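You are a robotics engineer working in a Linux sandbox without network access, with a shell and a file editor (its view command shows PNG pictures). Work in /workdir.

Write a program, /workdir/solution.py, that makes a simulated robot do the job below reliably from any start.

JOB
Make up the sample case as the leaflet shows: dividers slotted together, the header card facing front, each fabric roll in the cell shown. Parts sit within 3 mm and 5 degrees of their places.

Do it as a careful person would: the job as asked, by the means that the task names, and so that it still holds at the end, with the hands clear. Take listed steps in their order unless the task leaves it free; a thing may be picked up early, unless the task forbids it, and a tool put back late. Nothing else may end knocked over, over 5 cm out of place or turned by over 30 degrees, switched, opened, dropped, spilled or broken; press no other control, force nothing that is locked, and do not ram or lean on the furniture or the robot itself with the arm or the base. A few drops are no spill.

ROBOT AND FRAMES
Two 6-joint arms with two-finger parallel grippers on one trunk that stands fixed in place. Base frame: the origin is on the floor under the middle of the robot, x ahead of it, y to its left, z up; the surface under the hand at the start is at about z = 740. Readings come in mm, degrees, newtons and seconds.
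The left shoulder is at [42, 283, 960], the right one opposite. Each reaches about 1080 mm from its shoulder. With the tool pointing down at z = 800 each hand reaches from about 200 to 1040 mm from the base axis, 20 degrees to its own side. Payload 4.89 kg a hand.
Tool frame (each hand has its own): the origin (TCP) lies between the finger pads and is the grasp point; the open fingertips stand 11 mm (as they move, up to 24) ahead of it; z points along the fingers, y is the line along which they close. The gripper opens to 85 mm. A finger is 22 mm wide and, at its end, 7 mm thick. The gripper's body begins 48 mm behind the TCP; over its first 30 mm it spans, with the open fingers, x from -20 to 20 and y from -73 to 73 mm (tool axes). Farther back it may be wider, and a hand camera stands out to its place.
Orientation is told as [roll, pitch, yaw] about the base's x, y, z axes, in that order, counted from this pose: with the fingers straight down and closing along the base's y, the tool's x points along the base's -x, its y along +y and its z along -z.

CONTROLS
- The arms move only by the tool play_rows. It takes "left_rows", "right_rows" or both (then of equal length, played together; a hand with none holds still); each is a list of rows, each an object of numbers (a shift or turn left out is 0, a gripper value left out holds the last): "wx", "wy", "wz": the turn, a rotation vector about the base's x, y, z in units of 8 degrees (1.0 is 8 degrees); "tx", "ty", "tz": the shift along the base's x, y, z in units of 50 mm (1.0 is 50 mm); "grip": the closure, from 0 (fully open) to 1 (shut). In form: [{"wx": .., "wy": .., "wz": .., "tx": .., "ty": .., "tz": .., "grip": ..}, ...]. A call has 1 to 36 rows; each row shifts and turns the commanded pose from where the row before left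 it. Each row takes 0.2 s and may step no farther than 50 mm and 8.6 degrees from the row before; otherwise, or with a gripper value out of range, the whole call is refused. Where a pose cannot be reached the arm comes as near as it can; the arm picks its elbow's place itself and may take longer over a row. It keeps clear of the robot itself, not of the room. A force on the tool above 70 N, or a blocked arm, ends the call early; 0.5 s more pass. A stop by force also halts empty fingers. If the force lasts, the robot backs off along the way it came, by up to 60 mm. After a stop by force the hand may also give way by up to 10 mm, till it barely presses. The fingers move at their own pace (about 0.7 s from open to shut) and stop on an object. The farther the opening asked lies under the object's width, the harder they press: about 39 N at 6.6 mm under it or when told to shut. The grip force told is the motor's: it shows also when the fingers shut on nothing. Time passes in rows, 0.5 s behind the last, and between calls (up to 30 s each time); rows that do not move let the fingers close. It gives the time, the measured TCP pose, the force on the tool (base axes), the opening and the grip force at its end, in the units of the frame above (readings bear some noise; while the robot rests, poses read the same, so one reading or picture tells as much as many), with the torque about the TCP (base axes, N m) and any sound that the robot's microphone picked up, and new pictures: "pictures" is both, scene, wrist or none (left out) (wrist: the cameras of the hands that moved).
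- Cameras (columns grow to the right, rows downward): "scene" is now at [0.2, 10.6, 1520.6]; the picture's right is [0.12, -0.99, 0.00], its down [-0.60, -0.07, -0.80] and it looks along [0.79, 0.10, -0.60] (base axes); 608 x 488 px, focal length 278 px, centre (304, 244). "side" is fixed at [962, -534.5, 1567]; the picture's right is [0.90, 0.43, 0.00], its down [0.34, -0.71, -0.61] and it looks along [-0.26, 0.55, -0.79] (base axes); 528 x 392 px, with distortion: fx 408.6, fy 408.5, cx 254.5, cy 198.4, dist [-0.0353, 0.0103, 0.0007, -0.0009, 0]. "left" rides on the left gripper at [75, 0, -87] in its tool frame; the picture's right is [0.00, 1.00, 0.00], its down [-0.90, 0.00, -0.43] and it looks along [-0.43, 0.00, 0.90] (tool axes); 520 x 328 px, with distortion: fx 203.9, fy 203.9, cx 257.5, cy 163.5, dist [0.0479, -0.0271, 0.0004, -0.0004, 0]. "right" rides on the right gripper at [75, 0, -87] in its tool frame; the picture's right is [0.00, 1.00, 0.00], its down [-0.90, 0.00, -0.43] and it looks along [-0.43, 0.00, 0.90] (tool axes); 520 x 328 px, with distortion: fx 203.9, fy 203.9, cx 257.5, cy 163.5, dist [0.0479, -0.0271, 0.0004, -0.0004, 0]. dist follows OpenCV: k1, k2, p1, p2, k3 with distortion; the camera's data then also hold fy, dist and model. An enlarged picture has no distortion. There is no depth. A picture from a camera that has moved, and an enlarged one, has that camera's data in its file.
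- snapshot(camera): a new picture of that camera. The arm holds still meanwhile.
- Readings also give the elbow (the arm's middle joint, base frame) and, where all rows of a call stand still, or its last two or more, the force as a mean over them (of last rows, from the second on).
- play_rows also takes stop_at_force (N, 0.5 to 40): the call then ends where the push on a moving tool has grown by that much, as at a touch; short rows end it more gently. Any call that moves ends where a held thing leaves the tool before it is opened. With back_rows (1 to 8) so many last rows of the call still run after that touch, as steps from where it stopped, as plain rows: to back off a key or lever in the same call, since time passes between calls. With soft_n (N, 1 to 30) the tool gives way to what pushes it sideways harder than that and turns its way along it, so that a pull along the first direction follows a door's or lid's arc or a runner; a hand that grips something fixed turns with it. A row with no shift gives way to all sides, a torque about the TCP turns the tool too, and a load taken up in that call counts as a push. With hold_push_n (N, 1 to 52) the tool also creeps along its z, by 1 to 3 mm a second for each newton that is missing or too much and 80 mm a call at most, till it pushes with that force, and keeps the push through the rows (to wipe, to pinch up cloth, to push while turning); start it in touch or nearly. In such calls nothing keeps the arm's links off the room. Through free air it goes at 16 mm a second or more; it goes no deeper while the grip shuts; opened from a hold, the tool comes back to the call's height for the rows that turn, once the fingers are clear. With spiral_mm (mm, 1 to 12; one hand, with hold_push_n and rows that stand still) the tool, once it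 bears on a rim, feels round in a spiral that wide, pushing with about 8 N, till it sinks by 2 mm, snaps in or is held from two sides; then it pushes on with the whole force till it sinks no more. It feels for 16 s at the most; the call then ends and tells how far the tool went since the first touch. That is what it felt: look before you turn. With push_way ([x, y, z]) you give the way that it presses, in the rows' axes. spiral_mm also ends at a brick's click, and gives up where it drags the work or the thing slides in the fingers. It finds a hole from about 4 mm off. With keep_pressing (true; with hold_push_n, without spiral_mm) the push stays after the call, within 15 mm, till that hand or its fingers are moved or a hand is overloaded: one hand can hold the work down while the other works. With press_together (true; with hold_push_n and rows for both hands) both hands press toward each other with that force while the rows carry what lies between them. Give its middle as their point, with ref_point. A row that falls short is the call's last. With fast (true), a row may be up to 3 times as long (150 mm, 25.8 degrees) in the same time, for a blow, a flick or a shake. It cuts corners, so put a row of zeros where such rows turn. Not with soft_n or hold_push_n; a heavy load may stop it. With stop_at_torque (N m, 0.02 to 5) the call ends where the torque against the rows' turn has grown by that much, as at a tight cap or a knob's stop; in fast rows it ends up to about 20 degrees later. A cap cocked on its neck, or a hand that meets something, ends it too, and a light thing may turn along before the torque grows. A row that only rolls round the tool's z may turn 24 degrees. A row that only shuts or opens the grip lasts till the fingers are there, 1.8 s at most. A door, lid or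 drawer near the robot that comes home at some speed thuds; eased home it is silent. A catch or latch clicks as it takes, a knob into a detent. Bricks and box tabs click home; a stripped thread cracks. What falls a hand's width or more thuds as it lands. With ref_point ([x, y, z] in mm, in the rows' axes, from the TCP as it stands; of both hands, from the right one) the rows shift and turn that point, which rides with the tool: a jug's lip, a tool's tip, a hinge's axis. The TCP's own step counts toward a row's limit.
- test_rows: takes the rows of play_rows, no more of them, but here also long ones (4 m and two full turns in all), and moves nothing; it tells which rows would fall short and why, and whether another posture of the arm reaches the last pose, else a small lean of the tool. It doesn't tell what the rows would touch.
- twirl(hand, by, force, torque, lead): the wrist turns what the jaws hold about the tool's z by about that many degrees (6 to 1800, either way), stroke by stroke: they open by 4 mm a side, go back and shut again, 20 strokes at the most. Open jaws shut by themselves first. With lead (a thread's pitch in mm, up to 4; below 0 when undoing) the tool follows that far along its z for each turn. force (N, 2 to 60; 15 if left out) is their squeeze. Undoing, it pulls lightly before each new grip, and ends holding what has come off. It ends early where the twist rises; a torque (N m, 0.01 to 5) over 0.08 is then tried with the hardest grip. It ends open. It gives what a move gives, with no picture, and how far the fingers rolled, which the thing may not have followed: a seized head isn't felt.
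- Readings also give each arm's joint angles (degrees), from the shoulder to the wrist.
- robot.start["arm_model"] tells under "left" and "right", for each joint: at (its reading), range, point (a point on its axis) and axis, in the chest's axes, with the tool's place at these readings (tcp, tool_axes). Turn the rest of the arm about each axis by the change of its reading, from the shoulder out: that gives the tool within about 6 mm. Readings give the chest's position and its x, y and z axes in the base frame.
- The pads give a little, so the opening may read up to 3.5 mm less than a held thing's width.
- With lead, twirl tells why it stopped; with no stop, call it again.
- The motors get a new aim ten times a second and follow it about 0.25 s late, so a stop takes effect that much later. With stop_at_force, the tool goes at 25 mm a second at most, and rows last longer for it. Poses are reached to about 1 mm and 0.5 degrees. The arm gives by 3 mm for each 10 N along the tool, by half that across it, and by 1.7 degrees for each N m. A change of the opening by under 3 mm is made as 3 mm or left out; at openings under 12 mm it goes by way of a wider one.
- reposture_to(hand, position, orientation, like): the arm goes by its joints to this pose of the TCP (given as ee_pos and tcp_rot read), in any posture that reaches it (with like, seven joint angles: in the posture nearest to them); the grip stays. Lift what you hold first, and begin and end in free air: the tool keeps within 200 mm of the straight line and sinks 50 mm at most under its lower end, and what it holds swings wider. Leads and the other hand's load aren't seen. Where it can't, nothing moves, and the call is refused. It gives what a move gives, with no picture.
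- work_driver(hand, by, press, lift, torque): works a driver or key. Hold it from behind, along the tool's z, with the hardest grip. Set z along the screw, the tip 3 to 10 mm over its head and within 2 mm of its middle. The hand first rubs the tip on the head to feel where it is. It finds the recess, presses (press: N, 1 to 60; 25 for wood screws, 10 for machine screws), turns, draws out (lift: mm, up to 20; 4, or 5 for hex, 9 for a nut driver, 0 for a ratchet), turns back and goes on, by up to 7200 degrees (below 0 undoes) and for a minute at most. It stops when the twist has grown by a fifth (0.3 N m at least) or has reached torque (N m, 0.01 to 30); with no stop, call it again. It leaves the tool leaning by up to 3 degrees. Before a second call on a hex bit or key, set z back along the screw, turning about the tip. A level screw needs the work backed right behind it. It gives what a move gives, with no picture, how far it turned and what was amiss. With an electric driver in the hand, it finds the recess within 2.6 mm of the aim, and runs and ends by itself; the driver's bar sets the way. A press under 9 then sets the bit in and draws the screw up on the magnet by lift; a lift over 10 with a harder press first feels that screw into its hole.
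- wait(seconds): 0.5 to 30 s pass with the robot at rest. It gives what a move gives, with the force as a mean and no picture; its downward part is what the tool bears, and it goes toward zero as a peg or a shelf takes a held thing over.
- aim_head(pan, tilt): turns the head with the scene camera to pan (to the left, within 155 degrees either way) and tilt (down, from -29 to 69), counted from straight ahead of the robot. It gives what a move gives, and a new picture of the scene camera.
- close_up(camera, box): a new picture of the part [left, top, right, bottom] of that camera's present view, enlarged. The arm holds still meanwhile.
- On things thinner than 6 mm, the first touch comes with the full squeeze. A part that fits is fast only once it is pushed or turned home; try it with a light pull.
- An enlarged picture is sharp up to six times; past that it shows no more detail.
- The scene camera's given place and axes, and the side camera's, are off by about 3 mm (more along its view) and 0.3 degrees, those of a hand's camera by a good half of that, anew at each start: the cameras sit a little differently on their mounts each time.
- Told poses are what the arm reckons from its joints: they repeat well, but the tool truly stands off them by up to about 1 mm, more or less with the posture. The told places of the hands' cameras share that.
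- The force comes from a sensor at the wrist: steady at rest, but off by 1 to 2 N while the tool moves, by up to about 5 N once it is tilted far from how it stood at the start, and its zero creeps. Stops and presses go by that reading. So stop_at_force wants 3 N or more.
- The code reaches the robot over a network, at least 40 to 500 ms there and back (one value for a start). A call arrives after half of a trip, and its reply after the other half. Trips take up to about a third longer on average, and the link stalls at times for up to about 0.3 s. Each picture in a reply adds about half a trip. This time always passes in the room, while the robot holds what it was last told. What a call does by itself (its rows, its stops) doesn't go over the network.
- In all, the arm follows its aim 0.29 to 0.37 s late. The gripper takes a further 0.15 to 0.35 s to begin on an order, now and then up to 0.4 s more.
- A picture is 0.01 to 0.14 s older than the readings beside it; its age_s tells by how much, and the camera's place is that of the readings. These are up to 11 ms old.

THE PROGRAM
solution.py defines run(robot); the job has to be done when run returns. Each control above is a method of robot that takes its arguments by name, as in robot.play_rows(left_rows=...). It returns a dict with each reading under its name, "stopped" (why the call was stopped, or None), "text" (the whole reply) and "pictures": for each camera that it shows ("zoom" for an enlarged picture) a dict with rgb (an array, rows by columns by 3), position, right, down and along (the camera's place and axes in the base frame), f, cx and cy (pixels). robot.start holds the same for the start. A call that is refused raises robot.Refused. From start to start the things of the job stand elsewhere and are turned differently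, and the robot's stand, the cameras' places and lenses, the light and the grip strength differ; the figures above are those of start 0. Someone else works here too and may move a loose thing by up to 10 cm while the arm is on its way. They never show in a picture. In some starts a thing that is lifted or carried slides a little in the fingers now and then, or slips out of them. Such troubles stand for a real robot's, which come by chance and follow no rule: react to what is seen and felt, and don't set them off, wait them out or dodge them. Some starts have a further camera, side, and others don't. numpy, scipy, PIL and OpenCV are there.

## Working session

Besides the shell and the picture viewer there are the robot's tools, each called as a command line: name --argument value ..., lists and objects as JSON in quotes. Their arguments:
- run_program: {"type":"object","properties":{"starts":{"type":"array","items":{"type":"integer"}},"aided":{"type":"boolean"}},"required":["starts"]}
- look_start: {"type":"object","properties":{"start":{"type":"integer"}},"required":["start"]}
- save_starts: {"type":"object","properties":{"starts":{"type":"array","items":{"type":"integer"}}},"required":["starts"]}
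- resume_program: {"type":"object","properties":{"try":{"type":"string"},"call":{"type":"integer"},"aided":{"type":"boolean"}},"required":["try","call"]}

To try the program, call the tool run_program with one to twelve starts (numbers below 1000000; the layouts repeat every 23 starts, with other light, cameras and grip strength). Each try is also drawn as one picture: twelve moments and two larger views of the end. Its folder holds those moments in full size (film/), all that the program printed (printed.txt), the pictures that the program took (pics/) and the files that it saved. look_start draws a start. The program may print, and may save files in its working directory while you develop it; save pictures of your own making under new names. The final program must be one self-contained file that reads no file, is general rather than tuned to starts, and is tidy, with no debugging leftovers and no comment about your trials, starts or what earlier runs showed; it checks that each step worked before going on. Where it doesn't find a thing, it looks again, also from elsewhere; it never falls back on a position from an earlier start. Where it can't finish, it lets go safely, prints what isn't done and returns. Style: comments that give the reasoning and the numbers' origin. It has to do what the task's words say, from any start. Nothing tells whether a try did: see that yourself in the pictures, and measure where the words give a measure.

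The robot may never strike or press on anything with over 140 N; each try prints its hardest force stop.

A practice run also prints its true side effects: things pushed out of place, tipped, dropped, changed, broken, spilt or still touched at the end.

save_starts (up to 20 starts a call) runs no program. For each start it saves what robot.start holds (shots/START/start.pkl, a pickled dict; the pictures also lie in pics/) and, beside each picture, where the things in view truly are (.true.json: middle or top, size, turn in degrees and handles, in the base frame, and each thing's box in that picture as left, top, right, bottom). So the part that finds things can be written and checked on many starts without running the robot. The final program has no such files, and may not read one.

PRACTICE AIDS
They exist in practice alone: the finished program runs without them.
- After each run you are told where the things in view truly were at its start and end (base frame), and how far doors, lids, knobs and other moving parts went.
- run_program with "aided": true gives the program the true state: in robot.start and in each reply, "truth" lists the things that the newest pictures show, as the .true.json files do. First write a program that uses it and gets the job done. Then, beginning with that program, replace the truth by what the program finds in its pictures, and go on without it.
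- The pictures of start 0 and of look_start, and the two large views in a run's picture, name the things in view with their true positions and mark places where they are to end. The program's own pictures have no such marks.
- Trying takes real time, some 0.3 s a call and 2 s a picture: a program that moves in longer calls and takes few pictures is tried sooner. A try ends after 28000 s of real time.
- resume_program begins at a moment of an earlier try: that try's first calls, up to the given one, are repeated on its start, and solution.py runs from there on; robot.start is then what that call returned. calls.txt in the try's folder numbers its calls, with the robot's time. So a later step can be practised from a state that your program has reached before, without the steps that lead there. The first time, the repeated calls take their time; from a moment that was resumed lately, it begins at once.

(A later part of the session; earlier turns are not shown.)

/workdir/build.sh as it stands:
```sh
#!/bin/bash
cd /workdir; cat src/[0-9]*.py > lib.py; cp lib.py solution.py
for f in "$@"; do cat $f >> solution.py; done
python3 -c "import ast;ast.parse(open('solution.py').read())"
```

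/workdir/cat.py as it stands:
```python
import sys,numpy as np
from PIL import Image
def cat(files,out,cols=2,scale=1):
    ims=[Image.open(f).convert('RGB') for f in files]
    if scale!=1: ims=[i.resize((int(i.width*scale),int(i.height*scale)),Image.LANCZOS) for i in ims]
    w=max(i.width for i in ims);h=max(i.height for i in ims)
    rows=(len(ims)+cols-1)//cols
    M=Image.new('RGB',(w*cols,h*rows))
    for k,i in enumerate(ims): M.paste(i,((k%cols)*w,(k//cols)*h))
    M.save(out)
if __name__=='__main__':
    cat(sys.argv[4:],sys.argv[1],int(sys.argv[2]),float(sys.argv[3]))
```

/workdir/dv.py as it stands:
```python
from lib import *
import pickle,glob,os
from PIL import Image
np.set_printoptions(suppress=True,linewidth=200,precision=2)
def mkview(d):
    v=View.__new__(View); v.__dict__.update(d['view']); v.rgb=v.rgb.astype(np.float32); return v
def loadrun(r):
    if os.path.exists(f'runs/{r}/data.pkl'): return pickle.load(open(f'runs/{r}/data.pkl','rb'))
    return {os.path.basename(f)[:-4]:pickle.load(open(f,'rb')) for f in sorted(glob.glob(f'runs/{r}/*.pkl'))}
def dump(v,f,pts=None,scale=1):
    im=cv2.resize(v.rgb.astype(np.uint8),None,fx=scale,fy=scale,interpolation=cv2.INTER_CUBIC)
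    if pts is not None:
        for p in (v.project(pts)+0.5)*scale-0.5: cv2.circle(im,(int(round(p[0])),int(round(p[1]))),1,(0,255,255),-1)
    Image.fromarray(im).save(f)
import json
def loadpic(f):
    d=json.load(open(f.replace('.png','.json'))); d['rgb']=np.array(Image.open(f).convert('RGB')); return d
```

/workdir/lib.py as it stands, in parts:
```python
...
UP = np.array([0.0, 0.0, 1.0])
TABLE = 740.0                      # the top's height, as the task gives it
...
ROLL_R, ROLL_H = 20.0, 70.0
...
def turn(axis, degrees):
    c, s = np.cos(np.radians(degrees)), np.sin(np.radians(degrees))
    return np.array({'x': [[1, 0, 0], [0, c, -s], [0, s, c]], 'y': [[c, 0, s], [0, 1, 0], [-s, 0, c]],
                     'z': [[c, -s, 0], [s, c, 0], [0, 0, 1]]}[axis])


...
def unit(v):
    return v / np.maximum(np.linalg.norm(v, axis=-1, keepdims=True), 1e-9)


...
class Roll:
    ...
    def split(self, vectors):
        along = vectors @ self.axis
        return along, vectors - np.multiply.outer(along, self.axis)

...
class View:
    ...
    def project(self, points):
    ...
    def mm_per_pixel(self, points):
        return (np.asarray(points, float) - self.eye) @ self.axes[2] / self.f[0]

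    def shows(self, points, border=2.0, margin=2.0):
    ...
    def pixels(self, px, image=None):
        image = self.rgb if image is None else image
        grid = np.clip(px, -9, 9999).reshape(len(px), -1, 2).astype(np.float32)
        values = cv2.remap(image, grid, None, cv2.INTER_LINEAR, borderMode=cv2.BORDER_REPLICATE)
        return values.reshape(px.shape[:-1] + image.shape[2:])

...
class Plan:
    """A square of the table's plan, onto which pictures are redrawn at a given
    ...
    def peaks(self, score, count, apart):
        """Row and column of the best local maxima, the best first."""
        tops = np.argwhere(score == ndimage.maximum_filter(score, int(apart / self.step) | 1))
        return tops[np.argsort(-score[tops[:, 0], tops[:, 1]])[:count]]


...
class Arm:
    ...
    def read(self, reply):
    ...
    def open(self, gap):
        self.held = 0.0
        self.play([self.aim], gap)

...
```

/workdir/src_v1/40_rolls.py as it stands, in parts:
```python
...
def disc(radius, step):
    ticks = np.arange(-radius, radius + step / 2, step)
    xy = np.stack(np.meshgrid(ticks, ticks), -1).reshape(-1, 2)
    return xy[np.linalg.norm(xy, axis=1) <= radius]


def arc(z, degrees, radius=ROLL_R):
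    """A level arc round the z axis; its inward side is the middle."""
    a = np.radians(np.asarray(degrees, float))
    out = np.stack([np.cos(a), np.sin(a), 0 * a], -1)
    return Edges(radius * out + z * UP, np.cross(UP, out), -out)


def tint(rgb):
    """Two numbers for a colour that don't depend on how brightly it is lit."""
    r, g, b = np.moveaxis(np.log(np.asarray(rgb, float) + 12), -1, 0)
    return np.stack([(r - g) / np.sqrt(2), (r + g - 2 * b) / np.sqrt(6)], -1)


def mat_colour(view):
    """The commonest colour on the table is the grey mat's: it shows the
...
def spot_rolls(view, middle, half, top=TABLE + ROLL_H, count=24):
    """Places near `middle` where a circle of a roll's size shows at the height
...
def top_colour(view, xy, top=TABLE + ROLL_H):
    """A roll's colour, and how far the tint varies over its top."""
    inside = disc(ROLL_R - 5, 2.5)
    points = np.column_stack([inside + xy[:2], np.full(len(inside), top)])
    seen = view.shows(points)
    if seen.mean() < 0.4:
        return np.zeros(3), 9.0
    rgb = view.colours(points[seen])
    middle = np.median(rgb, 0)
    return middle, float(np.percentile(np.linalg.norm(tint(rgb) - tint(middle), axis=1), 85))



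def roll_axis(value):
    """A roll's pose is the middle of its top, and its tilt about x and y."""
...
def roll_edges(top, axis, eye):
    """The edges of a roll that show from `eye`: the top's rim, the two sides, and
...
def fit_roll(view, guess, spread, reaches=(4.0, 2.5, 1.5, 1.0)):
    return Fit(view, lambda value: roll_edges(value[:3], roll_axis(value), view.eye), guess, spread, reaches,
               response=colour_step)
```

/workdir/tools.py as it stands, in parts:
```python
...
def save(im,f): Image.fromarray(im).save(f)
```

run_program --starts '[46,47,48,49,50,51]' --aided true

```text
start 46: the program ran to its end; ended at 563 s after 272 calls; force stops 0; side effects: none; picture: runs/015_start46/film.png
truly, at the start (base frame, mm): sample case middle [789.0, -10.0, 769.0], turned -101.0 degrees; long divider middle [647.0, 182.0, 768.0], turned -57.0 degrees; cross divider middle [714.0, 226.0, 768.0], turned -57.0 degrees; long divider middle [680.0, 204.0, 768.0], turned -57.0 degrees; cross divider middle [747.0, 248.0, 768.0], turned -57.0 degrees; header card middle [778.0, 269.0, 810.0], turned -57.0 degrees; fabric roll middle [735.0, -219.0, 775.0], turned -89.0 degrees; fabric roll middle [891.0, -292.0, 775.0], turned -79.0 degrees; fabric roll middle [646.0, -127.0, 775.0], turned -95.0 degrees; fabric roll middle [831.0, -163.0, 775.0], turned -94.0 degrees; fabric roll middle [611.0, -289.0, 775.0], turned -86.0 degrees; fabric roll middle [931.0, -217.0, 775.0], turned -113.0 degrees; fabric roll middle [619.0, -230.0, 775.0], turned -87.0 degrees; fabric roll middle [683.0, -308.0, 775.0], turned 111.0 degrees; fabric roll middle [721.0, -163.0, 775.0], turned -92.0 degrees; slotted block middle [714.0, 226.0,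 750.0], turned -57.0 degrees
truly, at the end (base frame, mm): sample case middle [789.0, -10.0, 769.0], turned -101.0 degrees; long divider middle [808.0, -13.0, 767.0], turned -101.0 degrees; cross divider middle [780.0, -34.0, 767.0], turned 169.0 degrees; long divider middle [761.0, -5.0, 767.0], turned -101.0 degrees; cross divider middle [789.0, 16.0, 767.0], turned 169.0 degrees; header card middle [865.0, -23.0, 809.0], turned -100.0 degrees; fabric roll middle [839.0, 33.0, 782.0], turned -106.0 degrees; fabric roll middle [830.0, -18.0, 782.0], turned -59.0 degrees; fabric roll middle [772.0, -160.0, 760.0], turned -163.0 degrees; fabric roll middle [793.0, 41.0, 782.0], turned -83.0 degrees; fabric roll middle [656.0, -115.0, 760.0], turned -137.0 degrees; fabric roll middle [852.0, -153.0, 760.0], turned -176.0 degrees; fabric roll middle [737.0, -9.0, 800.0], turned -73.0 degrees; fabric roll middle [726.0, -61.0, 820.0], turned 155.0 degrees; fabric roll middle [723.0, -119.0, 775.0], turned -107.0 degrees
done
cross BLOCKED [-0.87 -0.32 32.96] [-4.09  0.66  4.3 ] [ 0.09 -0.16  0.04] 81.97
cross BLOCKED [-0.82 -0.61 33.94] [-7.31  0.47  5.7 ] [ 0.07 -0.21  0.04] 98.54

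start 47: the program ran to its end; ended at 408 s after 259 calls; force stops 0; side effects: none; picture: runs/015_start47/film.png
truly, at the start (base frame, mm): sample case middle [785.0, 23.0, 769.0], turned -87.0 degrees; long divider middle [791.0, 243.0, 768.0], turned -90.0 degrees; cross divider middle [871.0, 243.0, 768.0], turned -90.0 degrees; long divider middle [831.0, 243.0, 768.0], turned -90.0 degrees; cross divider middle [911.0, 243.0, 768.0], turned -90.0 degrees; header card middle [948.0, 243.0, 810.0], turned -90.0 degrees; fabric roll middle [792.0, -208.0, 775.0], turned -98.0 degrees; fabric roll middle [890.0, -324.0, 775.0], turned -81.0 degrees; fabric roll middle [641.0, -59.0, 775.0], turned -58.0 degrees; fabric roll middle [946.0, -117.0, 775.0], turned 148.0 degrees; fabric roll middle [670.0, -266.0, 775.0], turned -77.0 degrees; fabric roll middle [976.0, -184.0, 775.0], turned -99.0 degrees; fabric roll middle [668.0, -153.0, 775.0], turned -107.0 degrees; fabric roll middle [803.0, -332.0, 775.0], turned -59.0 degrees; fabric roll middle [837.0, -143.0, 775.0], turned -75.0 degrees; slotted block middle [871.0, 243.0, 750.0], turned -90.0 degrees
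truly, at the end (base frame, mm): sample case middle [786.0, 24.0, 769.0], turned -87.0 degrees; long divider middle [805.0, 25.0, 767.0], turned -87.0 degrees; cross divider middle [782.0, -1.0, 767.0], turned -177.0 degrees; long divider middle [757.0, 23.0, 767.0], turned -87.0 degrees; cross divider middle [780.0, 49.0, 767.0], turned -177.0 degrees; header card middle [863.0, 29.0, 809.0], turned -87.0 degrees; fabric roll middle [825.0, 77.0, 782.0], turned -72.0 degrees; fabric roll middle [827.0, 25.0, 782.0], turned -44.0 degrees; fabric roll middle [795.0, -19.0, 806.0], turned -48.0 degrees; fabric roll middle [778.0, 74.0, 782.0], turned 171.0 degrees; fabric roll middle [758.0, -100.0, 775.0], turned 3.0 degrees; fabric roll middle [821.0, -94.0, 802.0], turned -74.0 degrees; fabric roll middle [740.0, 85.0, 803.0], turned -54.0 degrees; fabric roll middle [736.0, -20.0, 800.0], turned -13.0 degrees; fabric roll middle [837.0, -145.0, 776.0], turned -73.0 degrees
done
TROUBLE a roll is not where it was

start 48: the program ran to its end; ended at 483 s after 272 calls; force stops 0; side effects: none; picture: runs/015_start48/film.png
truly, at the start (base frame, mm): sample case middle [835.0, 128.0, 769.0], turned 91.0 degrees; long divider middle [762.0, 384.0, 768.0], turned -111.0 degrees; cross divider middle [836.0, 355.0, 768.0], turned -111.0 degrees; long divider middle [799.0, 369.0, 768.0], turned -111.0 degrees; cross divider middle [874.0, 340.0, 768.0], turned -111.0 degrees; header card middle [908.0, 326.0, 810.0], turned -111.0 degrees; fabric roll middle [928.0, -131.0, 775.0], turned -88.0 degrees; fabric roll middle [940.0, -195.0, 775.0], turned -76.0 degrees; fabric roll middle [791.0, -114.0, 775.0], turned -96.0 degrees;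 fabric roll middle [934.0, -30.0, 775.0], turned -97.0 degrees; fabric roll middle [630.0, -189.0, 775.0], turned -64.0 degrees; fabric roll middle [857.0, -118.0, 775.0], turned 61.0 degrees; fabric roll middle [706.0, -152.0, 775.0], turned -82.0 degrees; fabric roll middle [825.0, -190.0, 775.0], turned -74.0 degrees; fabric roll middle [681.0, -28.0, 775.0], turned -54.0 degrees; slotted block middle [836.0, 355.0, 750.0], turned -111.0 degrees
truly, at the end (base frame, mm): sample case middle [834.0, 104.0, 769.0], turned -64.0 degrees; long divider middle [851.0, 112.0, 767.0], turned -64.0 degrees; cross divider middle [841.0, 79.0, 767.0], turned -154.0 degrees; long divider middle [809.0, 91.0, 767.0], turned -64.0 degrees; cross divider middle [819.0, 125.0, 767.0], turned -154.0 degrees; header card middle [904.0, 138.0, 810.0], turned -64.0 degrees; fabric roll middle [850.0, 167.0, 782.0], turned -69.0 degrees; fabric roll middle [874.0, 123.0, 783.0], turned -25.0 degrees; fabric roll middle [897.0, 76.0, 814.0], turned -45.0 degrees; fabric roll middle [808.0, 148.0, 782.0], turned -56.0 degrees; fabric roll middle [834.0, 109.0, 813.0], turned -30.0 degrees; fabric roll middle [864.0, -124.0, 775.0], turned 62.0 degrees; fabric roll middle [712.0, 47.0, 760.0], turned -68.0 degrees; fabric roll middle [816.0, 43.0, 803.0], turned -54.0 degrees; fabric roll middle [754.0, 8.0, 775.0], turned -32.0 degrees
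done
TROUBLE a roll is not where it was

start 49: the program ran to its end; ended at 423 s after 266 calls; force stops 0; side effects: none; picture: runs/015_start49/film.png
truly, at the start (base frame, mm): sample case middle [852.0, 106.0, 769.0], turned -90.0 degrees; long divider middle [844.0, 379.0, 768.0], turned -123.0 degrees; cross divider middle [911.0, 335.0, 768.0], turned -123.0 degrees; long divider middle [877.0, 357.0, 768.0], turned -123.0 degrees; cross divider middle [944.0, 313.0, 768.0], turned -123.0 degrees; header card middle [975.0, 293.0, 810.0], turned -123.0 degrees; fabric roll middle [811.0, -133.0, 775.0], turned -86.0 degrees; fabric roll middle [883.0, -230.0, 775.0], turned -51.0 degrees; fabric roll middle [622.0, 56.0, 775.0], turned -98.0 degrees; fabric roll middle [896.0, -58.0, 775.0], turned -99.0 degrees; fabric roll middle [648.0, -190.0, 775.0], turned -40.0 degrees; fabric roll middle [988.0, -103.0, 775.0], turned -119.0 degrees; fabric roll middle [723.0, -130.0, 775.0], turned -95.0 degrees; fabric roll middle [812.0, -236.0, 775.0], turned -94.0 degrees; fabric roll middle [821.0, -51.0, 775.0], turned -89.0 degrees; slotted block middle [911.0, 335.0, 750.0], turned -123.0 degrees
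truly, at the end (base frame, mm): sample case middle [853.0, 106.0, 769.0], turned -90.0 degrees; long divider middle [872.0, 106.0, 767.0], turned -90.0 degrees; cross divider middle [849.0, 81.0, 767.0], turned -180.0 degrees; long divider middle [825.0, 106.0, 767.0], turned -90.0 degrees; cross divider middle [849.0, 131.0, 767.0], turned -180.0 degrees; header card middle [931.0, 107.0, 809.0], turned -90.0 degrees; fabric roll middle [895.0, 157.0, 782.0], turned -67.0 degrees; fabric roll middle [893.0, 106.0, 782.0], turned -24.0 degrees; fabric roll middle [793.0, 59.0, 802.0], turned -86.0 degrees; fabric roll middle [848.0, 157.0, 782.0], turned -82.0 degrees; fabric roll middle [648.0, -189.0, 775.0], turned -37.0 degrees; fabric roll middle [902.0, -4.0, 775.0], turned -102.0 degrees; fabric roll middle [793.0, 123.0, 822.0], turned -78.0 degrees; fabric roll middle [792.0, -109.0, 760.0], turned -26.0 degrees; fabric roll middle [803.0, -29.0, 760.0], turned 165.0 degrees
done
cross BLOCKED [-0.37  0.04 36.76] [-2.9  -0.81  2.5 ] [-0.07 -0.    0.01] 55.72
TROUBLE the right hand did not get there: it fell short

start 50: the program ran to its end; ended at 497 s after 275 calls; force stops 0; side effects: none; picture: runs/015_start50/film.png
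truly, at the start (base frame, mm): sample case middle [830.0, -20.0, 769.0], turned -89.0 degrees; long divider middle [773.0, 182.0, 768.0], turned -76.0 degrees; cross divider middle [850.0, 202.0, 768.0], turned -76.0 degrees; long divider middle [811.0, 192.0, 768.0], turned -76.0 degrees; cross divider middle [889.0, 212.0, 768.0], turned -76.0 degrees; header card middle [925.0, 221.0, 810.0], turned -76.0 degrees; fabric roll middle [866.0, -278.0, 775.0], turned -91.0 degrees; fabric roll middle [920.0, -337.0, 775.0], turned -82.0 degrees; fabric roll middle [756.0, -171.0, 775.0], turned 103.0 degrees; fabric roll middle [925.0, -166.0, 775.0], turned -97.0 degrees; fabric roll middle [702.0, -255.0, 775.0], turned 165.0 degrees; fabric roll middle [927.0, -253.0, 775.0], turned -68.0 degrees; fabric roll middle [780.0, -320.0, 775.0], turned -114.0 degrees; fabric roll middle [856.0, -375.0, 775.0], turned -91.0 degrees; fabric roll middle [826.0, -219.0, 775.0], turned -92.0 degrees; slotted block middle [850.0, 202.0, 750.0], turned -76.0 degrees
truly, at the end (base frame, mm): sample case middle [832.0, -21.0, 769.0], turned -83.0 degrees; long divider middle [851.0, -18.0, 767.0], turned -83.0 degrees; cross divider middle [831.0, -46.0, 767.0], turned -173.0 degrees; long divider middle [804.0, -24.0, 767.0], turned -83.0 degrees; cross divider middle [824.0, 4.0, 767.0], turned -173.0 degrees; header card middle [909.0, -10.0, 809.0], turned -83.0 degrees; fabric roll middle [867.0, 35.0, 782.0], turned -53.0 degrees; fabric roll middle [873.0, -17.0, 782.0], turned -41.0 degrees; fabric roll middle [831.0, -63.0, 801.0], turned 115.0 degrees; fabric roll middle [820.0, 29.0, 782.0], turned -66.0 degrees; fabric roll middle [767.0, -155.0, 775.0],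 turned -147.0 degrees; fabric roll middle [864.0, -132.0, 775.0], turned -46.0 degrees; fabric roll middle [780.0, -31.0, 782.0], turned -38.0 degrees; fabric roll middle [789.0, -88.0, 801.0], turned -37.0 degrees; fabric roll middle [827.0, -219.0, 775.0], turned -92.0 degrees
done

start 51: the program ran to its end; ended at 462 s after 261 calls; force stops 0; side effects: none; picture: runs/015_start51/film.png
truly, at the start (base frame, mm): sample case middle [890.0, 70.0, 769.0], turned -96.0 degrees; long divider middle [697.0, 263.0, 768.0], turned -81.0 degrees; cross divider middle [776.0, 277.0, 768.0], turned -81.0 degrees; long divider middle [736.0, 270.0, 768.0], turned -81.0 degrees; cross divider middle [815.0, 283.0, 768.0], turned -81.0 degrees; header card middle [852.0, 289.0, 810.0], turned -81.0 degrees; fabric roll middle [849.0, -165.0, 775.0], turned -121.0 degrees; fabric roll middle [1019.0, -153.0, 775.0], turned -96.0 degrees; fabric roll middle [676.0, 29.0, 775.0], turned -122.0 degrees; fabric roll middle [946.0, -110.0, 775.0], turned -92.0 degrees; fabric roll middle [690.0, -257.0, 775.0], turned 137.0 degrees; fabric roll middle [917.0, -176.0, 775.0], turned -104.0 degrees; fabric roll middle [763.0, -178.0, 775.0], turned -63.0 degrees; fabric roll middle [928.0, -246.0, 775.0], turned -72.0 degrees; fabric roll middle [788.0, -91.0, 775.0], turned 61.0 degrees; slotted block middle [776.0, 277.0, 750.0], turned -81.0 degrees
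truly, at the end (base frame, mm): sample case middle [867.0, 70.0, 769.0], turned -78.0 degrees; long divider middle [885.0, 74.0, 767.0], turned -78.0 degrees; cross divider middle [868.0, 44.0, 767.0], turned -168.0 degrees; long divider middle [839.0, 64.0, 767.0], turned -78.0 degrees; cross divider middle [857.0, 94.0, 767.0], turned -168.0 degrees; header card middle [942.0, 87.0, 809.0], turned -78.0 degrees; fabric roll middle [896.0, 128.0, 782.0], turned -86.0 degrees; fabric roll middle [907.0, 78.0, 782.0], turned -60.0 degrees; fabric roll middle [903.0, -115.0, 760.0], turned -74.0 degrees; fabric roll middle [851.0, 118.0, 782.0], turned -59.0 degrees; fabric roll middle [709.0, -306.0, 775.0], turned 134.0 degrees; fabric roll middle [891.0, -61.0, 773.0], turned -54.0 degrees; fabric roll middle [748.0, 7.0, 760.0], turned -78.0 degrees; fabric roll middle [815.0, 61.0, 782.0], turned -39.0 degrees; fabric roll middle [818.0, -15.0, 822.0], turned 83.0 degrees
done
TROUBLE a roll is not where it was
```

```bash
cd /workdir && python3 - <<'EOF'
from dv import *
fs=[]
for s in range(46,52):
    D=loadrun(f'015_start{s}')
    k=sorted(k for k in D if k.startswith('scene'))[-1]
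    v=mkview(D[k]); im=v.rgb.astype(np.uint8)[130:400,100:520]
    Image.fromarray(im).save(f'v/s{s}.png'); fs.append(f'v/s{s}.png')
    print(s,[ (D[k]['truth']['centre'],D[k]['truth']['tilt']) for k in D if k.startswith('hand')])
os.system('python3 cat.py v/a.png 3 1.2 '+' '.join(fs))
EOF
grep -A3 SHORT runs/015_start49/log.txt | cut -c1-900; grep -B3 -A6 BLOCKED runs/015_start46/log.txt | cut -c1-200
```

```text
46 [([772.0, -160.0, 760.0], 90), ([656.0, -115.0, 760.0], 90), ([852.0, -153.0, 760.0], 90), ([737.0, -9.0, 800.0], 57), ([726.0, -61.0, 820.0], 30), ([723.0, -119.0, 775.0], 0)]
47 [([795.0, -19.0, 806.0], 43), ([758.0, -100.0, 775.0], 0), ([821.0, -94.0, 802.0], 46), ([740.0, 85.0, 803.0], 60), ([736.0, -20.0, 800.0], 56), ([837.0, -145.0, 776.0], 3)]
48 [([897.0, 76.0, 814.0], 25), ([834.0, 109.0, 813.0], 30), ([864.0, -124.0, 775.0], 0), ([712.0, 47.0, 760.0], 90), ([816.0, 43.0, 803.0], 67), ([754.0, 8.0, 775.0], 0)]
49 [([793.0, 59.0, 802.0], 62), ([648.0, -189.0, 775.0], 0), ([902.0, -4.0, 775.0], 0), ([793.0, 123.0, 822.0], 0), ([792.0, -109.0, 760.0], 90), ([803.0, -29.0, 760.0], 90)]
50 [([831.0, -63.0, 801.0], 56), ([767.0, -155.0, 775.0], 0), ([864.0, -132.0, 775.0], 0), ([780.0, -31.0, 782.0], 0), ([789.0, -88.0, 801.0], 48), ([827.0, -219.0, 775.0], 0)]
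51 [([903.0, -115.0, 760.0], 90), ([709.0, -306.0, 775.0], 0), ([891.0, -61.0, 773.0], 62), ([748.0, 7.0, 760.0], 90), ([815.0, 61.0, 782.0], 0), ([818.0, -15.0, 822.0], 0)]
SHORT right [ 227.5 -812.2  998.4   -9.1   -1.5  -16.4] [ 430. -520. 1060.    0.    0.    0.] 
right_ee_pos: [227.5, -812.2, 998.4]
right_tcp_rot: [-9.1, -1.5, -16.4]
right_ft_force: [0.4, 0.3, -0.9]
see_case [788.91 -10.06 -10.47   0.08] [-0.12 -0.32  0.03] support 0.9 293
held cross [-1.   -0.01  0.  ] 0.11
low hover [ 0.13 -0.24 43.96] [ 0.    0.   -0.22]
cross BLOCKED [-0.87 -0.32 32.96] [-4.09  0.66  4.3 ] [ 0.09 -0.16  0.04] 81.97
low hover [-0.94  0.07 43.96] [ 0.    0.   -0.22]
cross inserted [-0.85  0.09 -0.54] [ 1.  -0.5  2.7]
see_case [789.08 -10.06 -10.52   0.1 ] [ 0.16  0.   -0.05] support 0.97 377
seated cross [0.46 1.18] 1.0 58 [0.15 0.23]
block [714.46 226.06  33.33] [ 0.14 -0.06 -0.03] 0.69 1.0
see_case [789.25 -10.05 -10.5    0.1 ] [0.17 0.01 0.02] support 0.9 346
held cross [-1.3  -0.29  0.  ] 0.01
low hover [ 0.34 -0.29 44.84] [ 0.    0.1  -0.19]
cross BLOCKED [-0.82 -0.61 33.94] [-7.31  0.47  5.7 ] [ 0.07 -0.21  0.04] 98.54
low hover [-0.88  0.3  42.94] [ 0.   -0.1  -0.19]
cross inserted [-0.95  0.08 -0.36] [ 1.4 -1.2  4.4]
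see_case [789.29 -10.39 -10.54   0.29] [ 0.04 -0.34 -0.03] support 0.96 414
seated cross [0.02 0.33] 1.0 58 [0.15 0.23]
shifts [ 0.01 -0.08 -0.11  0.12  0.03  0.01 -0.02  0.1   0.1  -0.11 -0.06 -0.04]
mount right [ 0.83 -1.03 -1.44  0.22 -0.04 -0.01] [788.97  -9.49 -10.66   0.  ] [np.float64(0.97), np.float64(0.99), np.float64(0.96), np.float64(0.9)]
```

View /workdir/v/a.png

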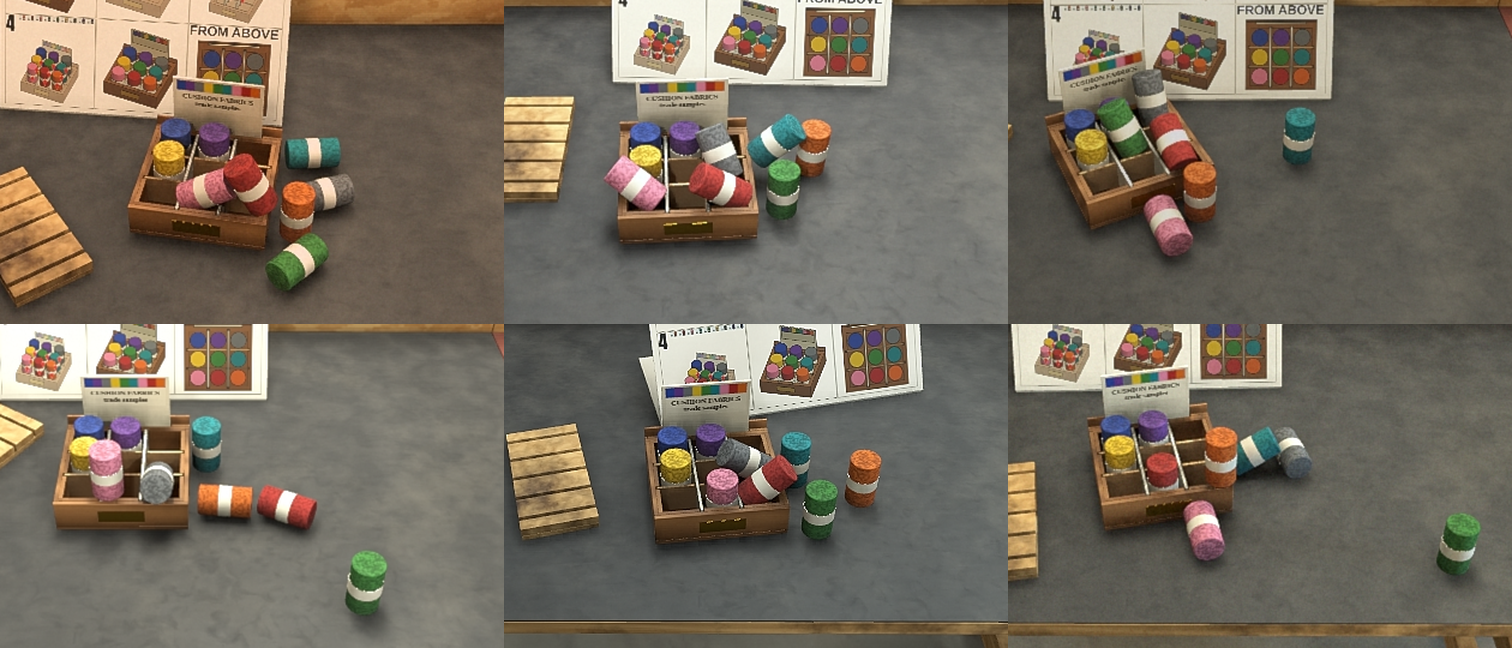

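```bash
cd /workdir && grep -B12 -A22 SHORT runs/015_start49/log.txt | cut -c1-330; tail -n 200 runs/015_start49/calls.txt | grep -n "" | sed -n '150,200p' | cut -c1-150
```

```text
inserted [-0.05  0.26  1.02  0.3   0.3  -0.37] [ 0.6 -0.2  1.3]
see_case [854.02 105.11   0.12   0.28] [-0.24 -0.06 -0.04] support 0.99 384
set 1 [-0.94  1.12 -0.55] 0.95 0.01 0.35
plan 3 8.2
roll 3 right [  0.   -28.    23.31] spot 0.95 fit [ 0.4   0.1  -0.64  0.06 -0.11] 0.91 colour 0.03 0.31
held [-1.04 -0.86  0.08] [ 0.05 -0.49] 0.89
see_case [854.58 105.3    0.18   0.22] [0.56 0.19 0.06] support 0.99 340
inserted [-0.21  0.49  0.58 -0.2   0.    0.02] [ 0.4 -0.1  2.2]
see_case [854.5  105.16   0.2    0.34] [-0.08 -0.14  0.02] support 0.98 354
set 3 [ 0.57  0.64 -0.19] 0.9 0.08 0.3
roll 2 right [  0.   -28.    40.15] spot 0.92 fit [-0.34 -0.19 -1.02  0.1  -0.04] 0.86 colour 0.01 0.27
roll 4 right [  0.   -28.    21.26] spot 0.92 fit [-0.39 -0.26 -0.77  0.03 -0.12] 0.93 colour 0.01 0.39
SHORT right [ 227.5 -812.2  998.4   -9.1   -1.5  -16.4] [ 430. -520. 1060.    0.    0.    0.] 
right_ee_pos: [227.5, -812.2, 998.4]
right_tcp_rot: [-9.1, -1.5, -16.4]
right_ft_force: [0.4, 0.3, -0.9]
right_wrist_torque: [-0.07, 0.07, -0.01]
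right_finger_gap: 0.0
right_grip_force: 25.5
right_joint angles: [-83.9, -12.1, 0.0, 125.2, 122.0, 92.1, -67.6]
right_elbow: [56.9, -331.0, 1375.9]
right joints allow a turn about the tool's z of: [240.0, -100.0]
chest position: [-0.1, 0.3, 960.1]
chest axes: [[1.0, -0.0001, 0.0], [0.0001, 1.0, -0.0001], [0.0, 0.0001, 1.0]]
head pan, tilt: [0.1, 42.0]
TROUBLE the right hand did not get there: it fell short
roll 6 right [  0.   -28.    23.65] spot 0.95 fit [ 0.73 -0.94 -0.28  0.11 -0.18] 0.91 colour 0.01 0.28
roll 5 right [  0.   -28.    18.68] spot 0.86 fit [-0.01  2.11 -1.    0.04 -0.14] 0.91 colour 0.01 0.39
roll 7 right [  0.   -28.    13.75] spot 0.94 fit [ 0.9  -0.9  -0.71  0.01 -0.12] 0.9 colour 0.0 0.34
roll 8 right [  0.   -28.    25.74] spot 0.93 fit [-0.98  0.11 -0.46  0.06 -0.16] 0.89 colour 0.03 0.29
[{'name': 'fabric roll', 'centre': [895.0, 157.0, 782.0], 'size': [40.0, 40.0, 70.0], 'yaw': -67.0, 'tilt': 0, 'foot_top_z': [747.0, 817.0]}, {'name': 'fabric roll', 'centre': [893.0, 106.0, 782.0], 'size': [40.0, 40.0, 70.0], 'yaw': -24.0, 'tilt': 0, 'foot_top_z': [747.0, 817.0]}, {'name': 'fabric roll', 'centre': [793.0, 59.0,
150:216 333.1 s play_rows
151:217 335.6 s wait
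152:218 340.7 s play_rows
153:219 340.8 s close_up
154:220 340.8 s snapshot
155:221 346.0 s play_rows
156:222 346.0 s close_up
157:223 347.0 s play_rows
158:224 348.9 s play_rows
159:225 350.3 s play_rows
160:226 351.4 s play_rows
161:227 353.7 s play_rows
162:228 356.2 s wait
163:229 360.9 s play_rows
164:230 360.9 s close_up
165:231 361.0 s snapshot
166:232 365.4 s play_rows
167:233 365.4 s close_up
168:234 366.4 s play_rows
169:235 368.2 s play_rows
170:236 370.1 s play_rows
171:237 371.2 s play_rows
172:238 374.1 s play_rows
173:239 376.6 s wait
174:240 381.5 s play_rows
175:241 381.6 s close_up
176:242 381.6 s snapshot
177:243 386.4 s play_rows
178:244 386.4 s close_up
179:245 387.4 s play_rows
180:246 389.3 s play_rows
181:247 391.1 s play_rows
182:248 392.2 s play_rows
183:249 394.5 s play_rows
184:250 397.0 s wait
185:251 401.7 s play_rows
186:252 401.8 s close_up
187:253 401.9 s snapshot
188:254 407.1 s play_rows
189:255 407.1 s close_up
190:256 409.8 s play_rows
191:257 409.9 s close_up
192:258 412.6 s play_rows
193:259 412.6 s close_up
194:260 414.5 s play_rows
195:261 414.6 s close_up
196:262 416.9 s play_rows
197:263 416.9 s close_up
198:264 418.4 s play_rows
199:265 418.5 s close_up
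200:266 422.6 s play_rows
```

```bash
cd /workdir && python3 - <<'EOF'
p='src/40_rolls.py'; s=open(p).read()
s=s.replace('''    return middle, float(np.percentile(np.linalg.norm(tint(rgb) - tint(middle), axis=1), 85))



def roll_axis''','''    return middle, float(np.percentile(np.linalg.norm(tint(rgb) - tint(middle), axis=1), 85))


def roll_axis''')
s+='''

def roll_pattern(axis, toward):
    """Offsets from a roll's middle to where a camera that lies `toward` it sees
    fabric, where it sees the band, and where it just looks past the roll."""
    near = unit(toward - axis * (toward @ axis) + 1e-6)
    across = np.cross(axis, near)
    lengthwise = np.cross(across, toward)
    girth = arc(0.0, (-55, -28, 0, 28, 55)).points[:, :2] @ (near, across)
    end = np.sign(toward @ axis) * ROLL_H / 2 * axis + arc(0.0, np.arange(0, 360, 45), 13.0).points[:, :2] @ (near, across)
    extent = ROLL_H / 2 * abs(axis @ lengthwise) + ROLL_R * abs(near @ lengthwise) + 5
    past = [s * axis + side * (ROLL_R + 5) * across for s in (-28, -14, 14, 28) for side in (1, -1)]
    past += [side * extent * lengthwise + s * across for s in (-8, 8) for side in (1, -1)]
    return (np.vstack([girth + s * axis for s in (-30, -22, -14, 14, 22, 30)] + [end]),
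            np.vstack([girth + s * axis for s in (-4, 4)]), np.array(past))


def find_fallen_roll(view, colour, mat, middle, half):
    """The best fit near `middle` of a roll of this colour that lies, leans or stands
    anyhow, on the table or on the case.  Patches of its colour give lines of sight,
    along which the pattern of fabric and band is tried at every tilt."""
    image = cv2.GaussianBlur(view.rgb, (0, 0), float(1.5 / view.mm_per_pixel(middle))) / mat * 90
    light = np.log(image.sum(-1) / colour.sum() + 0.01)
    # A side gets half the light of a top; the band is colourless and brighter than the mat.
    fabric = np.exp(-(np.linalg.norm(tint(image) - tint(colour), axis=-1) / 0.2) ** 2 - ((light + 0.25) / 0.45) ** 2)
    band = np.exp(-(np.linalg.norm(tint(image), axis=-1) / 0.2) ** 2) * np.clip(image.mean(-1) / 50 - 2, 0, 1)
    fabric, band = fabric.astype(np.float32), band.astype(np.float32)
    plan = Plan(middle, half, 4.0)
    ground = np.dstack([plan.xy, np.full(plan.xy.shape[:2], middle[2])])
    patches = [ndimage.gaussian_filter(view.pixels(view.project(ground), m) * view.shows(ground), 3.5) for m in (fabric, band)]
    axes = [turn('z', yaw) @ turn('y', tilt) @ UP for tilt, step in ((0, 360), (25, 45), (48, 30), (70, 20), (90, 20))
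            for yaw in range(0, 180 if tilt == 90 else 360, step)]
    guesses = []
    for i, j in plan.peaks(patches[0] * np.sqrt(patches[1] + 0.02), 4, 50.0):
        toward = unit(view.eye - ground[i, j])
        line = ground[i, j] + np.outer((TABLE + np.array([22.0, 50.0, 80.0]) - middle[2]) / toward[2], toward)
        middles = (line[:, None] + disc(25.0, 5.0) @ np.linalg.svd(toward[None])[2][1:]).reshape(-1, 3)
        for axis in axes:
            a, b, c = (view.pixels(view.project(middles[:, None] + offsets), m).mean(1)
                       for offsets, m in zip(roll_pattern(axis, toward), (fabric, band, fabric)))
            score = a + 0.5 * b - 0.7 * c
            guesses.append((score.max(), middles[score.argmax()], axis * (1 if axis @ toward > 0 else -1)))
    fits = []
    for score, middle, axis in sorted(guesses, key=lambda guess: -guess[0])[:5]:
        tilt = np.degrees(np.arccos(axis[2])) * unit(np.cross(UP, axis))[:2]
        fits.append(fit_roll(view, [*(middle + ROLL_H / 2 * axis), *tilt], (10, 10, 25, 20, 20), (8.0, 6.0, 4.0, 2.5, 1.5, 1.0)))
        fits[-1].likeness = score
    return max(fits, key=lambda fit: fit.support + fit.likeness)
'''
open(p,'w').write(s)
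EOF
./build.sh; cat > t_fall.py <<'EOF'
from dv import *
import time,sys
names='blue purple grey yellow green teal pink red orange'.split()
def colours(r):
    D=loadrun(r); C={}
    for c in range(9):
        k=f'pick{c}'
        if k in D:
            v=mkview(D[k]); xy,_=spot_rolls(v,D[k]['top'],20)[0]
            mat=[D[h]['mat'] for h in D if h.startswith('hand')][0]
            C[c]=top_colour(v,xy)[0]/mat*90
    return D,C
if __name__=='__main__':
  fs=[]
  for s in range(46,52):
    D,C=colours(f'015_start{s}')
    if s==46: print({names[c]:C[c].round() for c in C})
    last=D[sorted(k for k in D if k.startswith('scene'))[-1]]
    rolls=[t for t in last['truth'] if 'roll' in t['name']]
    for k in D:
        if not k.startswith('hand'): continue
        t=D[k]['truth']; c=int(k[4:]); p=np.array(t['centre'])
        if c not in C: continue
        out=[]
        for v,mat,mid,half in ((mkview(last),None,np.array([820,-60,TABLE+50]),340),(mkview(D[k]),D[k]['mat'],p*(1,1,0)+(8,-8,TABLE+50),60)):
            t0=time.time()
            f=find_fallen_roll(v,C[c],mat_colour(v) if mat is None else mat,mid,half)
            a=roll_axis(f.value); m=f.value[:3]-35*a
            ray=unit(p-v.eye); d=m-p
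            out.append(f"d {np.linalg.norm(d-ray*(d@ray)):5.1f} {d@ray:6.1f} tilt {np.degrees(np.arccos(abs(a[2]))):4.0f} sup {f.support:.2f} lk {f.likeness:.2f} {time.time()-t0:.1f}s")
        dump(v,f'v/f{s}_{c}.png',roll_edges(f.value[:3],a,v.eye).points); fs.append(f'v/f{s}_{c}.png')
        print(s,f"{names[c]:7s} {t['tilt']:3d} |",' | '.join(out))
  os.system('python3 cat.py v/a.png 6 0.55 '+' '.join(fs))
EOF
python3 t_fall.py
```

```text
{'blue': array([ 56.,  72., 129.], dtype=float32), 'purple': array([103.,  73., 134.], dtype=float32), 'grey': array([125., 127., 131.], dtype=float32), 'yellow': array([207., 180.,  72.], dtype=float32), 'green': array([ 66., 108.,  64.], dtype=float32), 'teal': array([ 60., 128., 135.], dtype=float32), 'pink': array([183., 120., 142.], dtype=float32), 'red': array([150.,  63.,  60.], dtype=float32), 'orange': array([195., 112.,  64.], dtype=float32)}
46 grey     90 | d 196.1   75.2 tilt   89 sup 0.61 lk 0.77 2.1s | d   0.8   -0.4 tilt   84 sup 0.68 lk 0.84 1.8s
46 green    90 | d   2.9   12.5 tilt   88 sup 0.97 lk 0.89 1.4s | d   0.6   -0.8 tilt   89 sup 0.91 lk 0.72 1.9s
46 teal     90 | d   3.4    4.7 tilt   89 sup 0.93 lk 0.86 1.5s | d   0.3   -0.8 tilt   88 sup 0.86 lk 0.97 2.0s
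46 pink     57 | d   3.4   28.1 tilt   59 sup 0.83 lk 0.85 1.4s | d   0.9    0.4 tilt   57 sup 0.73 lk 0.89 2.1s
46 red      30 | d   3.2   11.5 tilt   29 sup 0.93 lk 1.02 1.4s | d   0.8    2.5 tilt   29 sup 0.87 lk 1.07 1.9s
46 orange    0 | d   3.0   11.1 tilt    0 sup 0.90 lk 0.58 1.6s | d   8.4  -83.0 tilt   25 sup 0.52 lk 0.62 1.9s
47 grey     43 | d 226.2  197.0 tilt   26 sup 0.48 lk 0.78 1.8s | d   0.7    2.5 tilt   42 sup 0.93 lk 1.23 1.6s
47 green     0 | d  21.4   86.0 tilt   48 sup 0.61 lk 0.54 1.8s | d  11.7  -22.1 tilt   29 sup 0.76 lk 0.51 2.1s
47 teal     46 | d   0.9   20.9 tilt   45 sup 0.92 lk 0.99 1.5s | d   0.7    3.1 tilt   46 sup 0.93 lk 1.11 1.5s
47 pink     60 | d   2.0    1.2 tilt   58 sup 0.93 lk 1.09 1.7s | d   0.3   -1.6 tilt   60 sup 0.79 lk 1.09 1.9s
47 red      56 | d   0.9   20.6 tilt   55 sup 0.90 lk 0.97 1.6s | d   0.8    1.5 tilt   56 sup 0.93 lk 1.10 1.8s
47 orange    3 | d 148.0  187.8 tilt   41 sup 0.52 lk 0.61 2.3s | d  15.3   20.4 tilt   25 sup 0.79 lk 0.73 2.1s
48 grey     25 | d   5.9   49.0 tilt   22 sup 0.84 lk 1.01 1.9s | d  22.5   17.5 tilt   45 sup 0.54 lk 0.90 2.2s
48 green    30 | d   4.4   24.6 tilt   29 sup 0.92 lk 1.16 1.0s | d   0.9    3.0 tilt   30 sup 0.93 lk 1.17 1.2s
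48 teal      0 | d  58.6   93.6 tilt   65 sup 0.62 lk 0.77 1.7s | d   1.0    4.1 tilt    0 sup 0.95 lk 0.74 1.4s
48 pink     90 | d   3.7    9.5 tilt   88 sup 0.93 lk 1.12 0.9s | d   0.5    1.3 tilt   90 sup 0.88 lk 1.16 2.1s
48 red      67 | d   6.6   59.2 tilt   59 sup 0.89 lk 1.14 1.4s | d   1.0   -3.9 tilt   72 sup 0.62 lk 1.31 1.7s
48 orange    0 | d 242.4  195.1 tilt   40 sup 0.53 lk 0.71 1.5s | d   0.6    2.9 tilt    0 sup 0.95 lk 0.66 1.6s
49 grey     62 | d   2.2  -41.8 tilt   57 sup 0.81 lk 1.14 2.7s | d   1.2    3.3 tilt   62 sup 0.85 lk 1.18 1.7s
49 green     0 | d   0.6   19.0 tilt    0 sup 0.93 lk 0.70 1.3s | d   1.5    4.3 tilt    0 sup 0.93 lk 0.93 1.5s
49 teal      0 | d  35.2   44.7 tilt   51 sup 0.84 lk 0.63 2.0s | d   1.8    4.0 tilt    0 sup 0.93 lk 0.88 1.2s
49 pink      0 | d   1.5   16.8 tilt    1 sup 0.96 lk 0.96 1.2s | d   1.2    2.1 tilt    0 sup 0.88 lk 0.76 1.7s
49 red      90 | d   1.2    5.0 tilt   89 sup 0.96 lk 0.88 1.1s | d   1.8    2.8 tilt   89 sup 0.81 lk 1.03 1.3s
49 orange   90 | d   1.3    2.9 tilt   90 sup 0.98 lk 0.72 1.3s | d   2.5    1.3 tilt   85 sup 0.67 lk 0.95 1.9s
50 grey     56 | d 374.7 -126.0 tilt   40 sup 0.32 lk 0.63 1.7s | d   0.9    1.6 tilt   55 sup 0.79 lk 0.87 1.5s
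50 green     0 | d   1.4   21.4 tilt    1 sup 0.93 lk 0.64 1.2s | d   0.8    4.2 tilt    0 sup 0.87 lk 0.86 1.4s
50 teal      0 | d 260.1  241.8 tilt   84 sup 0.50 lk 0.62 2.0s | d   1.3    4.1 tilt    0 sup 0.84 lk 0.64 1.3s
50 pink      0 | d   7.8   46.0 tilt   72 sup 0.69 lk 0.70 1.7s | d  16.9   26.8 tilt   27 sup 0.74 lk 0.65 2.9s
50 red      48 | d   0.7   20.1 tilt   47 sup 0.95 lk 0.92 1.5s | d   1.3    1.8 tilt   47 sup 0.91 lk 1.14 1.2s
50 orange    0 | d 184.6  225.2 tilt   82 sup 0.58 lk 0.68 1.6s | d   0.6    3.7 tilt    0 sup 0.88 lk 0.61 1.7s
51 grey     90 | d 279.1   -5.6 tilt   67 sup 0.58 lk 0.85 1.5s | d  68.1  -28.4 tilt   82 sup 0.28 lk 0.61 1.6s
51 green     0 | d 555.0  105.6 tilt   88 sup 0.63 lk 0.87 1.5s | d  43.2   36.7 tilt    9 sup 0.21 lk 0.49 1.4s
51 teal     62 | d   1.2   -7.7 tilt   63 sup 0.79 lk 0.85 1.2s | d   0.5    2.1 tilt   62 sup 0.93 lk 1.11 1.3s
51 pink     90 | d   1.8   20.1 tilt   89 sup 0.93 lk 1.00 1.0s | d   0.4    0.7 tilt   90 sup 0.89 lk 1.05 1.6s
51 red       0 | d  33.3   20.8 tilt   79 sup 0.64 lk 0.61 1.4s | d   7.5  -35.0 tilt   24 sup 0.52 lk 0.59 1.9s
51 orange    0 | d   1.7   17.7 tilt    0 sup 0.94 lk 0.77 2.3s | d   0.3    1.6 tilt    0 sup 0.90 lk 0.83 1.2s
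```

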